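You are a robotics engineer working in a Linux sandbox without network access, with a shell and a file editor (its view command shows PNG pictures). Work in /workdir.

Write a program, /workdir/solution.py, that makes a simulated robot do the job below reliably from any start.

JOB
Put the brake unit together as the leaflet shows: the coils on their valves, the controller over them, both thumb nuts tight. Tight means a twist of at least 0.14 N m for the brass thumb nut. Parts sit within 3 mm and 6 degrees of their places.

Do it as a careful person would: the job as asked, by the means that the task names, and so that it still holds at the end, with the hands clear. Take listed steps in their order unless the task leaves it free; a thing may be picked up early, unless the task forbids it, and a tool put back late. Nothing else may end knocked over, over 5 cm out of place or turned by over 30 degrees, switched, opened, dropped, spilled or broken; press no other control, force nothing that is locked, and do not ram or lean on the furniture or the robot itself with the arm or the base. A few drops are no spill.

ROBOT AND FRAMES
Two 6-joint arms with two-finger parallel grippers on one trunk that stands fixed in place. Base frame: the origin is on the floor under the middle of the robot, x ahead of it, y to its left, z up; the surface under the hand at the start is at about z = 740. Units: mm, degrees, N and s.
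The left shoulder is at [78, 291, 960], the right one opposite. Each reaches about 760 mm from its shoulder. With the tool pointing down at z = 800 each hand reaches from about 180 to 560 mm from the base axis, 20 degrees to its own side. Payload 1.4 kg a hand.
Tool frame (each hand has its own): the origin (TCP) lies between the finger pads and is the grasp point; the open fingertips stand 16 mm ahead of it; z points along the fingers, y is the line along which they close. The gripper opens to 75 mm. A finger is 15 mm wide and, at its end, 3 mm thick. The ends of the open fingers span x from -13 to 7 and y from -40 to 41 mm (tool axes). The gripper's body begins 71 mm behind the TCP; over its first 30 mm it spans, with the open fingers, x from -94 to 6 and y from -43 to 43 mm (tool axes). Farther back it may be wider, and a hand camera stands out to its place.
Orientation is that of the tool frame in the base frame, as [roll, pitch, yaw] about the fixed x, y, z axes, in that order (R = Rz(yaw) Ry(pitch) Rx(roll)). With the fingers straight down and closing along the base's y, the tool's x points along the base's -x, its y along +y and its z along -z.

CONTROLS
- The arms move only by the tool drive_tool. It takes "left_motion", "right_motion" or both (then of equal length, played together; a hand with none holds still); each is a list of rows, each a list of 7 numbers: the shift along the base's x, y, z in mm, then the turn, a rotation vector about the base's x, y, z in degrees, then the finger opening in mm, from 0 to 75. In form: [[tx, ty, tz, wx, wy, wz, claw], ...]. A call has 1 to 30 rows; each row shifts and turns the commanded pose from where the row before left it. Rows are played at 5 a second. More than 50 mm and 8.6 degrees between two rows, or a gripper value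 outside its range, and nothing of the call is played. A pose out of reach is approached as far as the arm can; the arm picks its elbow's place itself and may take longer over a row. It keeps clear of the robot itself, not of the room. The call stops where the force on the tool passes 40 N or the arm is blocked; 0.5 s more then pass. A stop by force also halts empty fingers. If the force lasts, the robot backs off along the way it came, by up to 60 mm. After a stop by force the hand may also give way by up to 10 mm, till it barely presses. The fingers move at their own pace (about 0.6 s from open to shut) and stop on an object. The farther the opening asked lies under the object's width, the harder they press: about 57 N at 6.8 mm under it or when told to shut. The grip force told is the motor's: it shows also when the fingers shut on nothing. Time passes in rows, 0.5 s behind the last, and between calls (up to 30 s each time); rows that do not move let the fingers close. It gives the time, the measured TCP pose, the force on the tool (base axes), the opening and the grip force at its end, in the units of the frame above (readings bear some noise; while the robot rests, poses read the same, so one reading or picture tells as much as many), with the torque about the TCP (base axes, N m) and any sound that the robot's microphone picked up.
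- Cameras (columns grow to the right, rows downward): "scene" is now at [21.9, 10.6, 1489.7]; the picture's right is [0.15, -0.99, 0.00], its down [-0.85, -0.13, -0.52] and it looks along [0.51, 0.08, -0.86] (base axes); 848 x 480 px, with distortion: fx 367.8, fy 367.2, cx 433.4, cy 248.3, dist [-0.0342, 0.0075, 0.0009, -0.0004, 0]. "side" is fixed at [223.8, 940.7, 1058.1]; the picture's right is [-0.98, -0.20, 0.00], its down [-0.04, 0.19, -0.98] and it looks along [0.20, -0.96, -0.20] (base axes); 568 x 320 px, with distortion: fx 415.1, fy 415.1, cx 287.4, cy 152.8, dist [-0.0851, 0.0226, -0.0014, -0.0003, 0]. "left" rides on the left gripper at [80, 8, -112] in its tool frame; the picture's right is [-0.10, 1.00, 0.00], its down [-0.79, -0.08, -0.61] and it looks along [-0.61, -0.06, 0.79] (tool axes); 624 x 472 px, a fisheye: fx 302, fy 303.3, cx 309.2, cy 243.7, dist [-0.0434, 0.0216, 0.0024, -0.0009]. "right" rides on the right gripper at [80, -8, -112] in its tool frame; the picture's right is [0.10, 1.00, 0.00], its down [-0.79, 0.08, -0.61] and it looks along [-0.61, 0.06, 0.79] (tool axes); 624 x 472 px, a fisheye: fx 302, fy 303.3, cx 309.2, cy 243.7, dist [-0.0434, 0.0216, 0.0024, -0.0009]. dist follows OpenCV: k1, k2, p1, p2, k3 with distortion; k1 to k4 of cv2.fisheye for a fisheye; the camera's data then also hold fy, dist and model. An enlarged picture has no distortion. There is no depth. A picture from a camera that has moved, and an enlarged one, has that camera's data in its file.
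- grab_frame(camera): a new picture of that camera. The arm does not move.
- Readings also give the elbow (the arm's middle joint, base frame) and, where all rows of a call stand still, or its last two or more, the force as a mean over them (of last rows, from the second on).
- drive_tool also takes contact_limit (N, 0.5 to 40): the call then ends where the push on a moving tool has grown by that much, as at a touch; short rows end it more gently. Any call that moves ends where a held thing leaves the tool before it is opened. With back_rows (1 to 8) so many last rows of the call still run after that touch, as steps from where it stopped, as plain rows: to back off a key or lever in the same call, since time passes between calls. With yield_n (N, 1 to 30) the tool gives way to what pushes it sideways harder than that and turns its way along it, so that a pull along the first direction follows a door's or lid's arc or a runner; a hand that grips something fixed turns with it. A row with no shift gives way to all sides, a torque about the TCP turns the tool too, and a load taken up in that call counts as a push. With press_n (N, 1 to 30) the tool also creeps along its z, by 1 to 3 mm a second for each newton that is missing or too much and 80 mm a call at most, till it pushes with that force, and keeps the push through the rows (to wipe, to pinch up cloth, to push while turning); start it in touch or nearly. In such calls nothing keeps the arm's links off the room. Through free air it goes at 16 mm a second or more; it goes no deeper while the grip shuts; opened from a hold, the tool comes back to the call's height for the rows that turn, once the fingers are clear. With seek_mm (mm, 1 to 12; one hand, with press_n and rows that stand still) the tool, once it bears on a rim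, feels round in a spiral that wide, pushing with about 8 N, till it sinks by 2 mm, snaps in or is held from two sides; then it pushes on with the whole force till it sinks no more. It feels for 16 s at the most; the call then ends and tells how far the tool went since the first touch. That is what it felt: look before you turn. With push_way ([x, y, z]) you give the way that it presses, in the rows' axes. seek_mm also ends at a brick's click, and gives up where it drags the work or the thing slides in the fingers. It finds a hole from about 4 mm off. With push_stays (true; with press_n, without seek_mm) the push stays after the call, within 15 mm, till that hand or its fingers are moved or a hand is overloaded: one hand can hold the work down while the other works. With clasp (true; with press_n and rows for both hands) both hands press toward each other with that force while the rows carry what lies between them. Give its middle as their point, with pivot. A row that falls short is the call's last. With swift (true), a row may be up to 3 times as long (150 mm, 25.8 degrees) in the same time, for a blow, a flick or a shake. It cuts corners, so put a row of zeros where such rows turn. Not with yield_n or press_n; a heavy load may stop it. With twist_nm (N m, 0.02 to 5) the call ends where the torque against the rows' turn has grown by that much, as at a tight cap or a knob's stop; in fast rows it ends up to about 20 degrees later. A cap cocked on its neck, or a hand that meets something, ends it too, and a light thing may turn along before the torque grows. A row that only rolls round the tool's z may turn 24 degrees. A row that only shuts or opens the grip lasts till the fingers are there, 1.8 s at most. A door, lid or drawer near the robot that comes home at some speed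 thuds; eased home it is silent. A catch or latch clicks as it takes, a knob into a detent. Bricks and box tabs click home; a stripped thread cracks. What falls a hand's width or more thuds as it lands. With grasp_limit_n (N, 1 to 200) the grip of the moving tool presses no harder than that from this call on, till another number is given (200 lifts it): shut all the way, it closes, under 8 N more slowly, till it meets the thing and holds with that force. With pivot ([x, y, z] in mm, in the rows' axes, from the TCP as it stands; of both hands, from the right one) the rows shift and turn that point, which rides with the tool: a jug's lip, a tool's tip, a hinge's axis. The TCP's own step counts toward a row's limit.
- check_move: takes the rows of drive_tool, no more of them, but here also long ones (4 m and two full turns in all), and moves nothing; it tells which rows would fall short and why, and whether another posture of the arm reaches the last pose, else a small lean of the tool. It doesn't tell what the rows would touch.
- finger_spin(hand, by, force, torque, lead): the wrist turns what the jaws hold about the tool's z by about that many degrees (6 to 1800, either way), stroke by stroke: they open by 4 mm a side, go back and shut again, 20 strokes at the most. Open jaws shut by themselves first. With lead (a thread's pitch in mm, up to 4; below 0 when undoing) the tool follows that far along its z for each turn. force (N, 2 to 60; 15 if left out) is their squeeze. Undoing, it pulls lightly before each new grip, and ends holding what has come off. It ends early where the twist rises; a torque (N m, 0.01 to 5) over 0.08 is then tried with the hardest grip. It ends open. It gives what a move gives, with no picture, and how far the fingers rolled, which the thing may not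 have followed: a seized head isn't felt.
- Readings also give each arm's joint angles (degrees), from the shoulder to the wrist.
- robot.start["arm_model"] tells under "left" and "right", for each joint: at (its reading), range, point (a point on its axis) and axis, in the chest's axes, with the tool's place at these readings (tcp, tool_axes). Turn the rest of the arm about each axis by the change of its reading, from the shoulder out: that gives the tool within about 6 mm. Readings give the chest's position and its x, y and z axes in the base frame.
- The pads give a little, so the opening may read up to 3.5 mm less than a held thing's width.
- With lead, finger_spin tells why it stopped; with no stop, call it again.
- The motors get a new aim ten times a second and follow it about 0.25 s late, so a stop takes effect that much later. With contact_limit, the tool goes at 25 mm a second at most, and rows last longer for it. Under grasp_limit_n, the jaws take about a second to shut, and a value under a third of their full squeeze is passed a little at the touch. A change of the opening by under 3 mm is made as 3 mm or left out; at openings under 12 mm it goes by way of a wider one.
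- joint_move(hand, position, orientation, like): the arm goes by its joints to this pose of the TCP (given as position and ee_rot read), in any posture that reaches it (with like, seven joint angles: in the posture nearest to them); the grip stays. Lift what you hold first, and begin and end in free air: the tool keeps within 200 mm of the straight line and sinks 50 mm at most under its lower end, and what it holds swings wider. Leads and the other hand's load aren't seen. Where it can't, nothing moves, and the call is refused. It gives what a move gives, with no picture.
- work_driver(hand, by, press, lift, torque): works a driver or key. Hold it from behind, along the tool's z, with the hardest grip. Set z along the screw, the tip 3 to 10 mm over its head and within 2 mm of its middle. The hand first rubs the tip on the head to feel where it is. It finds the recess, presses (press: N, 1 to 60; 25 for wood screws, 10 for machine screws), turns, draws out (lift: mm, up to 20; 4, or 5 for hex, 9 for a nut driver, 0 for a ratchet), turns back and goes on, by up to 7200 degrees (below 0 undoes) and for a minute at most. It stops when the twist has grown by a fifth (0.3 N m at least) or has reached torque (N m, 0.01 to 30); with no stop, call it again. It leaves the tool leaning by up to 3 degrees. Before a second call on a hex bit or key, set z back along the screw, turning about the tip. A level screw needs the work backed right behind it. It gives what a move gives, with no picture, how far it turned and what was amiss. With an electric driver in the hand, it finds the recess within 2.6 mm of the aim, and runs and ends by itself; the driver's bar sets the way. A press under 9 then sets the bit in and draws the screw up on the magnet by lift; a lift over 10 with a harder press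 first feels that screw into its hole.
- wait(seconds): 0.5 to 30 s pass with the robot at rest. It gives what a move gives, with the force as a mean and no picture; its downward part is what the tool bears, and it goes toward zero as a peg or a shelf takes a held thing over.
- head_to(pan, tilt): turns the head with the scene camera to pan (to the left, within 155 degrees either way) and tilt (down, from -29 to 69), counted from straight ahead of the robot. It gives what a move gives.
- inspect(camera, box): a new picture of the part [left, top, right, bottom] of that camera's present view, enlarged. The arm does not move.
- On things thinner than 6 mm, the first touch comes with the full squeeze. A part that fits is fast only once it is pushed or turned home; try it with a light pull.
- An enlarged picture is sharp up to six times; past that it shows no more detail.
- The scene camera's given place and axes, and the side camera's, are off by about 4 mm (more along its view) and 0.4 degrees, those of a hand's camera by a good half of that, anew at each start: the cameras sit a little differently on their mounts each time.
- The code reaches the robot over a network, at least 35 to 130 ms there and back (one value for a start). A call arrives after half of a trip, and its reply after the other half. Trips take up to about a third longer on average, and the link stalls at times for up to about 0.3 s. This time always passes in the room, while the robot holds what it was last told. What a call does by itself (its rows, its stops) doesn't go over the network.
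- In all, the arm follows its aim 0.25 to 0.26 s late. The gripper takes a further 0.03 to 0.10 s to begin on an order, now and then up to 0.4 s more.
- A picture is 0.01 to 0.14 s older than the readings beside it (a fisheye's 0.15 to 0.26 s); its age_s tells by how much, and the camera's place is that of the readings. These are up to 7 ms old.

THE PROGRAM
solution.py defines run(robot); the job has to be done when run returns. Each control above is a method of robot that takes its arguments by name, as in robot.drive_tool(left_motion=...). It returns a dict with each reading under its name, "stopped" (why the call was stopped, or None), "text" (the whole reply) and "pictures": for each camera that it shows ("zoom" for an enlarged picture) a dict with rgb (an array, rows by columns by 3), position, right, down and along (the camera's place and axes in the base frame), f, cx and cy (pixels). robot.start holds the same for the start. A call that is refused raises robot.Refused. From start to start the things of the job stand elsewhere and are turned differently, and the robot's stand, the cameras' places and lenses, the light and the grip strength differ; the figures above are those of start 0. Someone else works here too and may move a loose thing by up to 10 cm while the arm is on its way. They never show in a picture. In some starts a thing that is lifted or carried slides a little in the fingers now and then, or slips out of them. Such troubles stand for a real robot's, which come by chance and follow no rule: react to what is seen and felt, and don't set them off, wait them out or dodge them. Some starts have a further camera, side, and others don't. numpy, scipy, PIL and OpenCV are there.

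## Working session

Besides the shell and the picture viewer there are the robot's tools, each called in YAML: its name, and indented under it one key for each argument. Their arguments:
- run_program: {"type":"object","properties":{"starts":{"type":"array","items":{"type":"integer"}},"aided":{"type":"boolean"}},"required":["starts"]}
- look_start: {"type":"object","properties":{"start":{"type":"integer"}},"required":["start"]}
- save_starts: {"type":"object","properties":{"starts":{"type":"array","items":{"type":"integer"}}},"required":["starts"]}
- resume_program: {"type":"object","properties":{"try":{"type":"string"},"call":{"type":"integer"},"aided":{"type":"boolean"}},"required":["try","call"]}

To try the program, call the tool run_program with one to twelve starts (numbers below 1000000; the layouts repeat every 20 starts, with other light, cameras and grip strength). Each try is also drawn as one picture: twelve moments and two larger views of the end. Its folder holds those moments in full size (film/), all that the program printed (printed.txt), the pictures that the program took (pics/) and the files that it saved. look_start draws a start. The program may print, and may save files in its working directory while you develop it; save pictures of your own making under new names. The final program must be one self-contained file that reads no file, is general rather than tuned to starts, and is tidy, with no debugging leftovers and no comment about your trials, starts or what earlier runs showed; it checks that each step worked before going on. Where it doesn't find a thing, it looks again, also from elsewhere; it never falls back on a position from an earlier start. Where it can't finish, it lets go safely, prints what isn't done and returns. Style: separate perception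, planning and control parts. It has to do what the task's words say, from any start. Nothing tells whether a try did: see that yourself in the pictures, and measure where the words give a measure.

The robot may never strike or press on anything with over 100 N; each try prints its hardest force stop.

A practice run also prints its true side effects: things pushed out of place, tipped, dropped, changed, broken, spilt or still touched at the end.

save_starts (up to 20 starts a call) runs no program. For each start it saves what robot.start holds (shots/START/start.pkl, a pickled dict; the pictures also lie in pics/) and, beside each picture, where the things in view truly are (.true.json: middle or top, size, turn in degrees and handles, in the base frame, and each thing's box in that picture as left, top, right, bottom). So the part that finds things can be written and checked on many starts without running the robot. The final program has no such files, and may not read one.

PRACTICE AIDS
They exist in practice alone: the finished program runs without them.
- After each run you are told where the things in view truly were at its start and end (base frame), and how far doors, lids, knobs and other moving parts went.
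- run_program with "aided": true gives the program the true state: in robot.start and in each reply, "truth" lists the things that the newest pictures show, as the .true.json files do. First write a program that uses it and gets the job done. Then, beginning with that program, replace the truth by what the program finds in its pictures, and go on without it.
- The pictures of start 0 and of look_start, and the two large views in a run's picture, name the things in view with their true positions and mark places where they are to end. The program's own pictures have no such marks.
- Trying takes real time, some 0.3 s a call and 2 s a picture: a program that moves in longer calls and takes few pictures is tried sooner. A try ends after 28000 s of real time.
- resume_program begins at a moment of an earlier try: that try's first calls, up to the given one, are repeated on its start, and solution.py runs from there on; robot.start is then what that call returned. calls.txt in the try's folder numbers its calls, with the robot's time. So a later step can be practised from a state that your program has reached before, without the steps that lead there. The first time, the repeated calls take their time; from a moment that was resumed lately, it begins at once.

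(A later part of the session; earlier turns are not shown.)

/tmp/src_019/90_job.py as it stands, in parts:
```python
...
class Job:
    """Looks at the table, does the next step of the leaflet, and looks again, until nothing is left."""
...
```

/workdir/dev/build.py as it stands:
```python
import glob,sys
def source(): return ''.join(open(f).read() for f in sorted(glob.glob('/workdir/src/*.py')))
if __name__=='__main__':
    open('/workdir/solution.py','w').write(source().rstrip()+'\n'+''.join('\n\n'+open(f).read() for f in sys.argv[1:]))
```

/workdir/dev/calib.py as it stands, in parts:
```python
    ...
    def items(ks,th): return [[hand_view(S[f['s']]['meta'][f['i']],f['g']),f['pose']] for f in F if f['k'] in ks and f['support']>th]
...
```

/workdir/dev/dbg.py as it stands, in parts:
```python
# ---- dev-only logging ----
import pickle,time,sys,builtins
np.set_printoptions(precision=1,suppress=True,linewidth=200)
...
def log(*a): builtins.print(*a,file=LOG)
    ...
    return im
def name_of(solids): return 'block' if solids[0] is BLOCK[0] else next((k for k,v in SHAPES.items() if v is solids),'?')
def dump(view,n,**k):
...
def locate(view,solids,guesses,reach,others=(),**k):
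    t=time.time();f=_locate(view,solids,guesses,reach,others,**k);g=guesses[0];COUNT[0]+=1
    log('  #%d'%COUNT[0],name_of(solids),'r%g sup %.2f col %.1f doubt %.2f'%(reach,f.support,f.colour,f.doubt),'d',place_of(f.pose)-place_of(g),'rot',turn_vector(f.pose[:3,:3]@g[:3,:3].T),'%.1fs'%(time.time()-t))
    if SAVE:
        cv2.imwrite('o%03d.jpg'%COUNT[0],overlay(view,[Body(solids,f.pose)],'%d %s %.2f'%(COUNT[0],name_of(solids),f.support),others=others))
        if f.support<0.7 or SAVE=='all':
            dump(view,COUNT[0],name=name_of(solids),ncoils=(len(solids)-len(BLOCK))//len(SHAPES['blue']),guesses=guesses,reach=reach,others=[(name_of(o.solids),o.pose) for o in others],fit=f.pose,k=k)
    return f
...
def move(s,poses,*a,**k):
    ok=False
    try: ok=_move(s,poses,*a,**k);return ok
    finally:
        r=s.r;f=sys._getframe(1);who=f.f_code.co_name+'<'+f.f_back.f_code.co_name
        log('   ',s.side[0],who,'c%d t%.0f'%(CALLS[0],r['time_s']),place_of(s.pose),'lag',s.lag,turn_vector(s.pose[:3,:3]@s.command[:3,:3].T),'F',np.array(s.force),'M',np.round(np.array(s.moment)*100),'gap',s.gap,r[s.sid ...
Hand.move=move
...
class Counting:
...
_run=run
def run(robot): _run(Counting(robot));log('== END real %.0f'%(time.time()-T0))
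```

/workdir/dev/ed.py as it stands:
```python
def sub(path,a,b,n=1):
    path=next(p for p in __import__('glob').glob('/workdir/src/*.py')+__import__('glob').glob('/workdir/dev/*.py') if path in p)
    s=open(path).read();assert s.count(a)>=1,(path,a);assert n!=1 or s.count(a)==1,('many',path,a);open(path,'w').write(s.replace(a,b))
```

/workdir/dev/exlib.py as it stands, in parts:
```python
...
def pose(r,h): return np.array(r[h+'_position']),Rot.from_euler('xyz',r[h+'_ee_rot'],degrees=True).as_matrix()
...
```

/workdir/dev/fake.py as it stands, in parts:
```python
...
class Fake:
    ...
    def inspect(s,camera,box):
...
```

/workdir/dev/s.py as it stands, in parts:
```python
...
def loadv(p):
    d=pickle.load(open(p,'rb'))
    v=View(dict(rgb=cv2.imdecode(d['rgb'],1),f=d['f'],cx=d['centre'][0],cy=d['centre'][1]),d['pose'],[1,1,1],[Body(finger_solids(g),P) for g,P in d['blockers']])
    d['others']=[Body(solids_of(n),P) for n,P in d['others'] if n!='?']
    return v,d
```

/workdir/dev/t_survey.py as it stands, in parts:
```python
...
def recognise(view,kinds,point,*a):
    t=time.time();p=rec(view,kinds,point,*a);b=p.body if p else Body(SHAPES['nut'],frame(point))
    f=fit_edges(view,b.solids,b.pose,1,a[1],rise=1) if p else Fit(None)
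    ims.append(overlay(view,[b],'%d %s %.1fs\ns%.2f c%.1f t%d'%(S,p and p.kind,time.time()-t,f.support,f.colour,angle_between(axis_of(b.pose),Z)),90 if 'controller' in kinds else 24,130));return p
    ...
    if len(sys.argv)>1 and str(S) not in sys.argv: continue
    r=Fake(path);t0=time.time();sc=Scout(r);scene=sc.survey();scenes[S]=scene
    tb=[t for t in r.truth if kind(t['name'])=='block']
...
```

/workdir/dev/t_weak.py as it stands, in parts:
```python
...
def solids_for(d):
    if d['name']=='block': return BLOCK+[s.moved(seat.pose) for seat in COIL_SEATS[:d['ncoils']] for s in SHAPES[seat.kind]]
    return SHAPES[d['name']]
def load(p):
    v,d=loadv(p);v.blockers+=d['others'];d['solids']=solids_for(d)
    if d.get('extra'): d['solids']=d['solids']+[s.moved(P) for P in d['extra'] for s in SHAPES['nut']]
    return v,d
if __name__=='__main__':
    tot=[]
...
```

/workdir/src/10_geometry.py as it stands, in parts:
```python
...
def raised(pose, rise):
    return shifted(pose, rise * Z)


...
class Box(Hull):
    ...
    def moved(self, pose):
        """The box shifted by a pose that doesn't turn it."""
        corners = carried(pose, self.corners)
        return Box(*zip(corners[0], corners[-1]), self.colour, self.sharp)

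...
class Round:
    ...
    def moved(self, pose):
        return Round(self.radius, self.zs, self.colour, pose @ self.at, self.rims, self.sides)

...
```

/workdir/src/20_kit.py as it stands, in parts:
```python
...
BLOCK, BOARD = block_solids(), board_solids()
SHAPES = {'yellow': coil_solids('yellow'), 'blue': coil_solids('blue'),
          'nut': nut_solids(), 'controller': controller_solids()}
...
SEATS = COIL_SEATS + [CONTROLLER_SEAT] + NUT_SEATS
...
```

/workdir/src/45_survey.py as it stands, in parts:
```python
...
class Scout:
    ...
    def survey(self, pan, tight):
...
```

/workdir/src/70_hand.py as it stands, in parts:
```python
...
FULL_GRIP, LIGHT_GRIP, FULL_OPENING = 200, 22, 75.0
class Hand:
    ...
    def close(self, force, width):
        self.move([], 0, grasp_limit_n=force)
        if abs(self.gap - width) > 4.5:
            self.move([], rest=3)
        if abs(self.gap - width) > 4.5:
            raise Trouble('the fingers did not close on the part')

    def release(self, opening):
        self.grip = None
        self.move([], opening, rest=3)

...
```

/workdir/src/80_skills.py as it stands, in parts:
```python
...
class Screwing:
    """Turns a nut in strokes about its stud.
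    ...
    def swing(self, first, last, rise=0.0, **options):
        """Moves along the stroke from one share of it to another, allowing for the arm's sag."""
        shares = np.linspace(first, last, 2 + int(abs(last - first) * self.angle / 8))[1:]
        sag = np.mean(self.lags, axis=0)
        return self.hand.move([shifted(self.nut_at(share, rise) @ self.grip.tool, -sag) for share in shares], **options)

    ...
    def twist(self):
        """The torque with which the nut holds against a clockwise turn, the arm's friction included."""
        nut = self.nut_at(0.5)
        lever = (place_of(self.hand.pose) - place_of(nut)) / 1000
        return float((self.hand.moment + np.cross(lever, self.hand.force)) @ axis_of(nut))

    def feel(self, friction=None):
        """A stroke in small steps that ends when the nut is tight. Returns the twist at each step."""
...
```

```bash
cd /workdir/dev && python3 - <<'EOF'
from ed import sub
sub('t_survey',"scene=sc.survey()","scene=sc.survey(0,[])")
sub('t_survey',"a[1],rise=1","a[1],rise=1")
sub('dbg',"def name_of(solids): return 'block' if solids[0] is BLOCK[0] else next((k for k,v in SHAPES.items() if v is solids),'?')",
"def name_of(solids): return 'block' if solids[0] is BLOCK[0] else next((k for k,v in SHAPES.items() if v is solids),'lid')")
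sub('dbg',"name=name_of(solids),ncoils","name=name_of(solids),solids=pickle.dumps([(type(s).__name__,vars(s)) for s in solids]),ncoils")
sub('dbg',"*[v for k,v in r.items() if 'sound' in k and v]","*[l for l in r['text'].split('\\n') if re.search('sound|hear|crack|thud|click|microph',l)]")
sub('dbg',"import pickle,time,sys,builtins","import pickle,time,sys,builtins,re")
sub('dbg',"def run(robot): _run(Counting(robot))","""PRE=[]
_init=Job.__init__
def init(s,robot):
    _init(s,robot);JOB.append(s)
    if robot.start['time_s']>5:
        s.scout.scene.filled=SEATS[:PRE[0]] if PRE else []
        for h in s.hands.values():
            if h.pose[2,3]<900: h.move([],max(h.gap+10,40));h.move([raised(h.command,60)],pace=15)
JOB=[];Job.__init__=init
def run(robot): _run(Counting(robot))""")
sub('t_weak',"""    v,d=loadv(p);v.blockers+=d['others'];d['solids']=solids_for(d)
    if d.get('extra'): d['solids']=d['solids']+[s.moved(P) for P in d['extra'] for s in SHAPES['nut']]
""","""    v,d=loadv(p);v.blockers+=d['others']
    def make(n,a): o=object.__new__(getattr(sol_src,n));o.__dict__.update(a);return o
    d['solids']=[make(*e) for e in pickle.loads(d['solids'])] if 'solids' in d else solids_for(d)
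""")
sub('dev/s.py',"if n!='?'","if n not in('?','lid')")
EOF
cat > /workdir/dev/exT.py <<'EOF'
PRE.append(7)
def yaws(h):
    r=h.robot.inspect(camera=h.side,box=[200,150,420,370])
    t=r['truth'];t=t['things'] if isinstance(t,dict) else t
    return [(x['centre'][2],x['yaw']) for x in t if 'nut' in x['name'] and x['centre'][2]>800]
def tighten(s):
    h=s.hand;n=0
    fr=np.mean(s.feel());s.swing(1,0,rest=1);log('FRICTION',fr)
    def stroke(sign,stop):
        a,b=(0,1) if sign>0 else (1,0)
        h.close(FULL_GRIP,25);sh=np.linspace(a,b,1+int(s.angle/3));top=0
        for f,l in zip(sh,sh[1:]):
            ok=s.swing(f,l);tw=s.twist()-sign*fr;top=max(top,abs(tw))
            log('T %.0f tw %.2f gap %.1f'%(l*s.angle,tw,h.gap),yaws(h))
            if not ok or abs(tw)>stop: break
        h.release(s.grip.opening);log('T released',yaws(h));s.swing(l,0,rest=1)
        return top
    while n<5 and stroke(1,0.3)<0.3: n+=1
    log('T UNDO');s.swing(0,1);stroke(-1,1.0)
    log('T AGAIN HARD');n=0
    while n<3 and stroke(1,1.1)<0.5: n+=1
    stroke(1,1.1)
    raise KeyboardInterrupt
Screwing.tighten=tighten
_r2=run
def run(robot):
    try: _r2(robot)
    except KeyboardInterrupt: pass
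EOF
cd /workdir && python3 dev/build.py dev/dbg.py dev/exT.py && sed -n 480,489p runs/019_start61/log.txt | cut -c1-120; (python3 dev/t_survey.py | grep -E '^[0-9]+ '|cut -c1-120; python3 dev/t_plan.py) > /tmp/tp.txt 2>&1 &
```

```text
  #139 controller r5 sup 0.84 col 2.3 doubt 0.12 d [-0.3 -1.2  0.9] rot [-0.1  0.1 -0.1] 0.5s
  #140 nut r5 sup 0.84 col 2.8 doubt 0.16 d [-0.6  0.7 -0.2] rot [ 0.2 -0.2  0. ] 0.3s
     NUT end 1 height 1.45 tool miss [ 1.5 -0.3  2.5] ends differ [ 3.9 -4.8  0. ]
    l swing<stroke c491 t639 [525.  156.1 848.5] lag [ 0.5 -1.2  2.3] [-0.6 -0.3 -0.2] F [-2.1  0.5 -0.4] M [-3.  1. -1.
    l close<stroke c492 t642 [524.4 156.8 847.7] lag [-0.1 -0.5  1.5] [-0.3 -0.2 -0.2] F [0.  0.2 1. ] M [ 4.  3. -4.] g
    l swing<stroke c493 t646 [530.8 160.5 846.4] lag [-0.5  0.6 -0.1] [0.5 0.1 0.1] F [-5.  -0.2  0.4] M [  9. -13.   5.
    l release<stroke c494 t647 [531.  160.3 846.7] lag [-0.3  0.4  0.2] [0.4 0.  0.1] F [ 0.9 -0.2  0.9] M [ 5. -4.  2.]
  #141 controller r5 sup 0.83 col 2.3 doubt 0.12 d [ 0.3  0.6 -0.3] rot [-0.  -0.   0.1] 0.3s
  #142 nut r5 sup 0.85 col 2.9 doubt 0.15 d [-0.5  0.6 -0.4] rot [ 0.1 -0.2 -0. ] 0.3s
     NUT end 1 height 1.00 tool miss [ 0.4 -0.7 -0.9] ends differ [ 4.1 -4.  -0.3]
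```

resume_program:
  try: "019_start61"
  call: 497
  aided: true

```text
start 61: the program ran to its end; ended at 988 s after 454 calls; force stops 0; side effects: none; picture: runs/020_start61/film.png
truly, at the start (base frame, mm): yellow valve coil middle [582.0, 207.0, 759.0], turned 6.0 degrees; yellow valve coil middle [552.0, 434.0, 751.0], turned 84.0 degrees; yellow valve coil middle [478.0, 427.0, 751.0], turned -98.0 degrees; blue valve coil middle [396.0, 261.0, 759.0], turned -96.0 degrees; blue valve coil middle [677.0, 320.0, 751.0], turned 118.0 degrees; blue valve coil middle [407.0, 370.0, 759.0], turned -87.0 degrees; brake controller middle [619.0, -66.0, 772.0], turned 79.0 degrees; brass thumb nut middle [478.0, -60.0, 755.0], turned -115.0 degrees; brass thumb nut middle [404.0, -164.0, 755.0], turned 95.0 degrees; brake valve block middle [522.0, 110.0, 791.0], turned -90.0 degrees; short blue kit board middle [505.0, 110.0, 748.0], turned -90.0 degrees; blue t-shirt middle [658.0, -391.0, 784.0], its own corners (two of the hem, then the upper outer ends) [[650.0, -298.0, 743.0], [677.0, -402.0, 742.0], [529.0, -311.0, 752.0], [717.0, -323.0, 741.0]], the middle of its top edge [626.0, -502.0, 744.0], 12% lying open
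truly, at the end (base frame, mm): yellow valve coil middle [514.0, 141.0, 805.0], turned 61.0 degrees; yellow valve coil middle [515.0, 111.0, 805.0], turned 21.0 degrees; yellow valve coil middle [514.0, 81.0, 805.0], turned -175.0 degrees; blue valve coil middle [475.0, 81.0, 805.0], turned 170.0 degrees; blue valve coil middle [475.0, 141.0, 805.0], turned 70.0 degrees; blue valve coil middle [475.0, 111.0, 805.0], turned -121.0 degrees; brake controller middle [495.0, 110.0, 818.0], turned -90.0 degrees; brass thumb nut middle [527.0, 163.0, 833.0], turned -39.0 degrees; brass thumb nut middle [404.0, -164.0, 755.0], turned 95.0 degrees; brake valve block middle [521.0, 110.0, 791.0], turned -90.0 degrees; short blue kit board middle [505.0, 110.0, 748.0], turned -90.0 degrees; brake unit leaflet middle [792.0, 62.0, 873.0], turned -89.0 degrees
```

```bash
cd /workdir; grep -E '^(T |FRIC|==|!!)|NOT OK|sound|crack|hear' runs/020_start61/log.txt | sed -E 's/ +/ /g; s/\[\(//; s/\)\]//; s/\.0,/,/; s/\.0$//; s/gap //; s/tw //' | cut -c1-110 | awk '{printf "%s | ", $0; if (NR%5==0) print ""}'; cat /tmp/tp.txt
```

```text
== SURVEY 1 c25 11s (real 237) filled [0, 1, 2, 3, 4, 5, 6, 7] lacking [0, 0, 0, 0] block [494.2 107.8 796.3]  | == PLAN 0s cost 4.1 nut left tilt 18 w 25 [527.8 159.5 835.3] 0 angle 120 | FRICTION 0.04102246910231422 | T 3 0.02 23.0 834, -163 | T 6 0.02 23.0 834, -167 | 
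T 9 0.02 23.0 834, -170 | T 12 0.03 23.0 834, -173 | T 15 -0.04 23.0 834, -176 | T 18 0.00 23.0 834, -179 | T 21 0.00 23.0 834, 178 | 
T 24 0.10 23.0 834, 175 | T 27 -0.01 23.0 834, 172 | T 30 0.01 23.0 834, 169 | T 33 0.02 23.0 834, 166 | T 36 0.05 23.0 834, 162 | 
T 39 0.02 23.0 834, 160 | T 42 -0.00 23.0 834, 157 | T 45 0.05 23.0 834, 154 | T 48 -0.01 23.0 834, 151 | T 51 -0.01 23.0 834, 147 | 
T 54 0.02 23.0 834, 144 | T 57 -0.01 23.0 834, 141 | T 60 -0.05 23.0 834, 139 | T 63 0.01 23.0 834, 135 | T 66 -0.02 23.0 834, 132 | 
T 69 0.05 23.0 834, 129 | T 72 0.03 23.0 834, 126 | T 75 0.00 23.0 834, 124 | T 78 0.11 23.0 834, 121 | T 81 0.05 23.0 834, 117 | 
T 84 0.04 23.0 834, 114 | T 87 0.06 23.0 834, 111 | T 90 0.07 23.0 834, 108 | T 93 0.03 23.0 834, 105 | T 96 0.08 23.0 834, 102 | 
T 99 0.05 23.0 834, 100 | T 102 0.05 23.0 834, 97 | T 105 0.03 23.0 834, 93 | T 108 0.04 23.0 834, 90 | T 111 0.07 23.0 834, 88 | 
T 114 0.04 23.0 834, 85 | T 117 0.02 22.7 834, 81 | T 120 0.02 23.0 834, 79 | T released 834, 79 | T 3 -0.00 24.5 834, 76 | 
T 6 0.01 24.5 834, 73 | T 9 -0.02 24.5 834, 70 | T 12 0.00 24.5 833, 67 | T 15 0.02 24.1 833, 63 | T 18 -0.00 24.1 833, 61 | 
T 21 0.04 24.1 833, 58 | T 24 0.01 24.1 833, 54 | T 27 0.03 24.1 833, 51 | T 30 0.00 24.1 833, 48 | T 33 0.04 24.1 833, 45 | 
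T 36 -0.01 24.1 833, 41 | T 39 -0.01 24.1 833, 39 | T 42 0.01 24.1 833, 35 | T 45 0.00 24.1 833, 32 | T 48 0.02 24.1 833, 29 | 
T 51 0.03 24.1 833, 26 | T 54 0.00 24.1 833, 23 | T 57 0.03 24.1 833, 20 | T 60 -0.03 24.1 833, 17 | T 63 -0.02 24.1 833, 14 | 
T 66 0.02 24.1 833, 11 | T 69 -0.02 24.1 833, 8 | T 72 0.06 24.1 833, 5 | T 75 0.06 24.1 833, 2 | T 78 -0.01 24.1 833, -2 | 
T 81 0.03 24.1 833, -5 | T 84 0.01 24.1 833, -8 | T 87 0.04 24.1 833, -11 | T 90 0.03 24.1 833, -14 | T 93 -0.00 24.1 833, -17 | 
T 96 -0.01 24.1 833, -20 | T 99 -0.03 24.1 833, -23 | T 102 0.05 24.1 833, -26 | T 105 0.08 24.1 833, -29 | T 108 0.18 24.1 833, -32 | 
T 111 0.16 24.1 833, -35 | T 114 0.19 24.1 833, -37 | T 117 0.16 24.1 833, -40 | T 120 0.23 24.1 833, -43 | T released 833, -43 | 
T 3 0.19 24.5 833, -44 | T 6 0.22 24.1 833, -45 | T 9 0.12 23.8 833, -45 | T 12 -0.01 23.4 833, -45 | T 15 -0.03 23.0 833, -45 | 
T 18 0.18 22.7 833, -45 | T 21 0.23 22.7 833, -47 | T 24 0.52 22.7 833, -48 | T released 833, -48 | T UNDO | 
T 117 0.02 23.4 833, -48 | T 114 0.05 23.0 833, -48 | T 111 -0.04 23.0 833, -48 | T 108 -0.18 22.7 833, -47 | T 105 -0.17 22.7 833, -44 | 
T 102 -0.22 22.7 833, -41 | T 99 -0.21 22.7 833, -39 | T 96 -0.18 22.7 833, -35 | T 93 -0.16 22.7 833, -32 | T 90 -0.14 22.7 833, -29 | 
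T 87 -0.09 22.7 833, -26 | T 84 -0.08 22.7 833, -23 | T 81 0.02 22.7 833, -20 | T 78 0.00 22.7 833, -17 | T 75 -0.06 22.7 833, -14 | 
T 72 -0.02 22.7 833, -11 | T 69 -0.03 22.7 833, -8 | T 66 -0.04 22.7 833, -4 | T 63 -0.03 22.7 833, -1 | T 60 -0.03 22.7 833, 1 | 
T 57 -0.01 22.7 833, 4 | T 54 -0.03 22.7 833, 7 | T 51 0.01 22.7 833, 11 | T 48 0.02 22.7 833, 14 | T 45 -0.01 22.7 833, 17 | 
T 42 -0.01 22.7 833, 20 | T 39 -0.04 22.7 833, 23 | T 36 -0.03 22.7 833, 26 | T 33 -0.01 22.7 833, 28 | T 30 -0.02 22.7 833, 32 | 
T 27 0.02 22.7 833, 35 | T 24 -0.03 22.7 833, 38 | T 21 0.01 22.7 833, 41 | T 18 -0.02 22.7 833, 44 | T 15 0.01 22.7 833, 47 | 
T 12 -0.03 22.7 833, 50 | T 9 0.01 22.7 833, 53 | T 6 0.05 22.7 833, 56 | T 3 -0.01 22.7 833, 59 | T 0 -0.02 22.7 833, 62 | 
T released 833, 63 | T AGAIN HARD | T 3 0.05 23.0 833, 60 | T 6 -0.01 23.0 833, 57 | T 9 0.03 23.0 833, 54 | 
T 12 0.02 23.0 833, 51 | T 15 0.03 23.0 833, 48 | T 18 0.01 23.0 833, 45 | T 21 0.02 23.0 833, 42 | T 24 -0.00 23.0 833, 39 | 
T 27 0.00 23.0 833, 36 | T 30 -0.00 23.0 833, 33 | T 33 0.00 23.0 833, 30 | T 36 -0.01 23.0 833, 27 | T 39 0.04 23.0 833, 24 | 
T 42 0.02 23.0 833, 21 | T 45 -0.03 23.0 833, 18 | T 48 -0.04 23.0 833, 15 | T 51 0.05 23.0 833, 12 | T 54 -0.02 23.0 833, 9 | 
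T 57 0.00 23.0 833, 6 | T 60 -0.01 23.0 833, 3 | T 63 0.01 23.0 833, 0 | T 66 0.03 23.0 833, -3 | T 69 0.02 23.0 833, -6 | 
T 72 0.05 23.0 833, -9 | T 75 -0.00 23.0 833, -13 | T 78 0.04 23.0 833, -15 | T 81 0.01 23.0 833, -18 | T 84 -0.00 23.0 833, -21 | 
T 87 0.09 23.0 833, -24 | T 90 0.09 23.0 833, -27 | T 93 0.07 23.0 833, -30 | T 96 0.17 23.0 833, -33 | T 99 0.13 23.0 833, -36 | 
T 102 0.18 23.0 833, -38 | T 105 0.24 23.0 833, -41 | T 108 0.21 23.0 833, -44 | T 111 0.19 23.0 833, -47 | T 114 0.47 23.0 833, -48 | 
T 117 0.79 23.0 833, -48 | T 120 0.81 23.4 833, -48 | T released 833, -48 | T 3 0.27 24.5 833, -48 | T 6 0.29 24.5 833, -48 | 
T 9 0.17 24.1 833, -48 | T 12 0.07 23.8 833, -48 | T 15 -0.03 23.4 833, -48 | T 18 0.00 23.0 833, -48 | T 21 0.13 22.7 833, -48 | 
T 24 0.44 22.7 833, -48 | T 27 0.71 22.7 833, -48 | T 30 0.81 23.0 833, -48 | T 33 0.81 23.4 833, -48 | T 36 0.77 23.8 833, -48 | 
T 39 0.64 24.1 833, -48 | T 42 0.61 24.1 833, -48 | T 45 0.51 24.1 833, -48 |  l swing<stroke c450 t984 [544.3 154. 851.5] lag [0. 0. 0.] [0. 0. 0.] F [ 0.6 -0.2 0.5] M [ 2. -7. 0.] 0.0 43 | T 48 -0.04 0.0 833, -39 | 
T released 833, -39 | 41 29s 19 pics; block [1.82 1.74 4.59] 0.1 filled 0 lacking [0, 0, 0, 0]
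42 14s 17 pics; block [ 6.68 -3.08 -6.31] -0.0 filled 0 lacking [0, 0, 0, 0]
43 22s 18 pics; block [ 0.25 -3.25 -3.44] -0.1 filled 0 lacking [0, 0, 0, 0]
44 23s 18 pics; block [2.99 8.8  3.83] 0.3 filled 0 lacking [0, 0, 0, 0]
45 15s 17 pics; block [-12.22   5.27   0.22] 0.1 filled 0 lacking [0, 0, 0, 0]
46 37s 20 pics; block [2.98 4.96 1.14] -0.4 filled 0 lacking [0, 0, 0, 0]
47 14s 17 pics; block [ 1.85 -5.2  10.49] -0.2 filled 0 lacking [0, 0, 0, 0]
48 29s 19 pics; block [489.91   8.12 786.89] 0.1 filled 0 lacking [0, 0, 0, 0]
49 14s 17 pics; block [-0.24  5.81  3.86] -0.1 filled 0 lacking [0, 0, 0, 0]
50 15s 17 pics; block [ 0.64 -1.68  7.79] 0.3 filled 0 lacking [0, 0, 0, 0]
--- 41 [495.82 111.74 798.59]
RELAY con [622. -64. 784.] t7: 15.8 l tilt 60 | slack 31/40 roll 17/-38 lean 0 w48 to [315.   0. 777.] 90 1.2s
con [315.   0. 777.] t0: 1.0 l tilt 18 | slack 108/56 roll 49/-67 lean 0 w24 0.1s
--- 42 [500.68 106.92 787.69]
RELAY blu [378. 351. 745.] t89: 16.3 l tilt -54 | slack 21/48 roll -18/25 lean 24 w22 to [285. 105. 748.] 0 2.3s
blu [285. 105. 748.] t0: 0.2 l tilt 12 | slack 59/82 roll -18/-37 lean 0 w22 0.3s
con [598. -54. 773.] t0: 5.1 r tilt 48 | slack 103/46 roll 5/-39 lean 0 w48 0.0s
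--- 43 [494.25 -93.25 790.56]
RELAY con [ 624. -302.  775.] t6: 13.3 r tilt 36 | slack 55/43 roll 6/14 lean 0 w24 to [315. -35. 769.] 150 2.4s
con [315. -35. 769.] t0: 3.2 r tilt -12 | slack 48/22 roll 11/-106 lean 0 w24 0.1s
nut [ 482. -337.  751.] t0: 5.3 r tilt 30 | slack 83/41 roll 5/51 lean 0 w25 0.7s
--- 44 [496.99 -31.2  797.83]
RELAY yel [374. 149. 755.] t90: 13.4 r tilt -42 | slack 75/52 roll -53/31 lean 12 w22 to [ 285. -105.  757.] 90 2.6s
yel [ 285. -105.  757.] t0: 1.0 r tilt 24 | slack 34/36 roll 19/26 lean 0 w22 0.3s
RELAY con [ 556. -197.  783.] t0: 12.9 r tilt 18 | slack 56/45 roll 28/-95 lean 0 w24 to [ 315. -140.  776.] 30 5.6s
con [ 315. -140.  776.] t0: 1.7 l tilt 42 | slack 104/54 roll 0/-53 lean 0 w24 0.1s
nut [ 349. -229.  751.] t0: 5.4 l tilt 36 | slack 43/43 roll -8/51 lean 0 w25 0.9s
--- 45 [481.78  15.27 794.22]
con [ 586. -131.  780.] t0: 1.3 r tilt 36 | slack 91/59 roll -9/54 lean 0 w24 0.0s
--- 46 [496.98 -85.04 795.14]
RELAY blu [642.  92. 752.] t89: 22.0 l tilt 132 | slack 51/40 roll 16/12 lean 90 w22 to [345.  35. 752.] -30 0.7s
RELAY blu [345.  35. 752.] t90: 14.8 r tilt 72 | slack 59/39 roll -66/45 lean 18 w22 to [315. -35. 755.] 90 3.3s
blu [315. -35. 755.] t0: 0.1 r tilt 12 | slack 98/49 roll -1/28 lean 0 w22 0.4s
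con [ 577. -297.  780.] t0: 1.6 r tilt 24 | slack 37/57 roll 67/65 lean 0 w24 0.1s
--- 47 [495.85   4.8  804.49]
RELAY yel [447. 311. 762.] t89: 12.1 l tilt 60 | slack 79/43 roll 68/-12 lean 12 w22 to [345.   0. 764.] -60 2.3s
yel [345.   0. 764.] t0: 0.6 r tilt 30 | slack 79/41 roll -1/22 lean 0 w22 0.4s
RELAY con [ 508. -175.  790.] t0: 11.7 r tilt 6 | slack 51/88 roll -44/3 lean 0 w24 to [285.  35. 782.] -30 7.8s
blu [664. -59. 762.] t0: 2.1 r tilt 48 | slack 43/116 roll -5/18 lean 0 w22 0.1s
con [285.  35. 782.] t0: 1.5 r tilt 36 | slack 61/49 roll 3/56 lean 0 w24 0.1s
--- 48 [489.91   8.12 786.89]
con [ 620. -167.  772.] t6: 1.4 r tilt 36 | slack 38/57 roll -15/55 lean 0 w24 0.0s
--- 49 [493.76 -34.19 797.86]
RELAY blu [371.  54. 755.] t89: 13.0 l tilt -42 | slack 52/52 roll 38/-31 lean 12 w22 to [285. 105. 757.] -90 3.1s
blu [285. 105. 757.] t0: 0.1 r tilt 18 | slack 106/49 roll 0/24 lean 0 w22 0.3s
con [ 594. -208.  783.] t0: 7.1 r tilt 42 | slack 23/124 roll 76/-29 lean 0 w48 0.1s
nut [ 318. -188.  751.] t0: 5.1 l tilt 30 | slack 71/40 roll 1/40 lean 0 w25 0.9s
--- 50 [494.64   8.32 801.79]
con [ 547. -151.  787.] t0: 2.1 r tilt 36 | slack 97/49 roll 46/56 lean 0 w24 0.0s
RELAY nut [ 390. -265.  759.] t50: 10.8 r tilt -24 | slack 43/54 roll -2/-5 lean 6 w25 to [ 315. -105.  755.] 30 1.5s
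nut [ 315. -105.  755.] t0: 1.4 r tilt 12 | slack 72/37 roll -7/56 lean 0 w25 0.7s
```

```bash
cd /workdir; wc -l src/*; ls dev | head -100; ls runs | tail -20
```

```text
  258 src/10_geometry.py
  128 src/20_kit.py
  324 src/30_vision.py
   61 src/40_cameras.py
  241 src/45_survey.py
  127 src/50_arm.py
  264 src/60_moves.py
  134 src/70_hand.py
  259 src/80_skills.py
  110 src/90_job.py
 1906 total
ba.py
build.py
calib.py
colours.py
data.py
dbg.py
dg.sh
ed.py
ex1.py
ex2.py
ex3.py
ex4.py
ex5.py
ex6.py
ex7.py
ex8.py
ex9.py
exT.py
exlib.py
fake.py
fits.pkl
kin.py
mont.py
s.py
scenes.pkl
survey.py
t_block.py
t_cradle.py
t_hand.py
t_plan.py
t_sup.py
t_survey.py
t_tips.py
t_tips2.py
t_weak.py
weak.txt
xl.py
013_start40
014_start40
015_start40
016_start40
017_start41
017_start42
017_start43
017_start44
017_start45
017_start46
017_start47
017_start48
017_start49
017_start50
018_start60
019_start61
019_start62
019_start66
019_start67
020_start61
```

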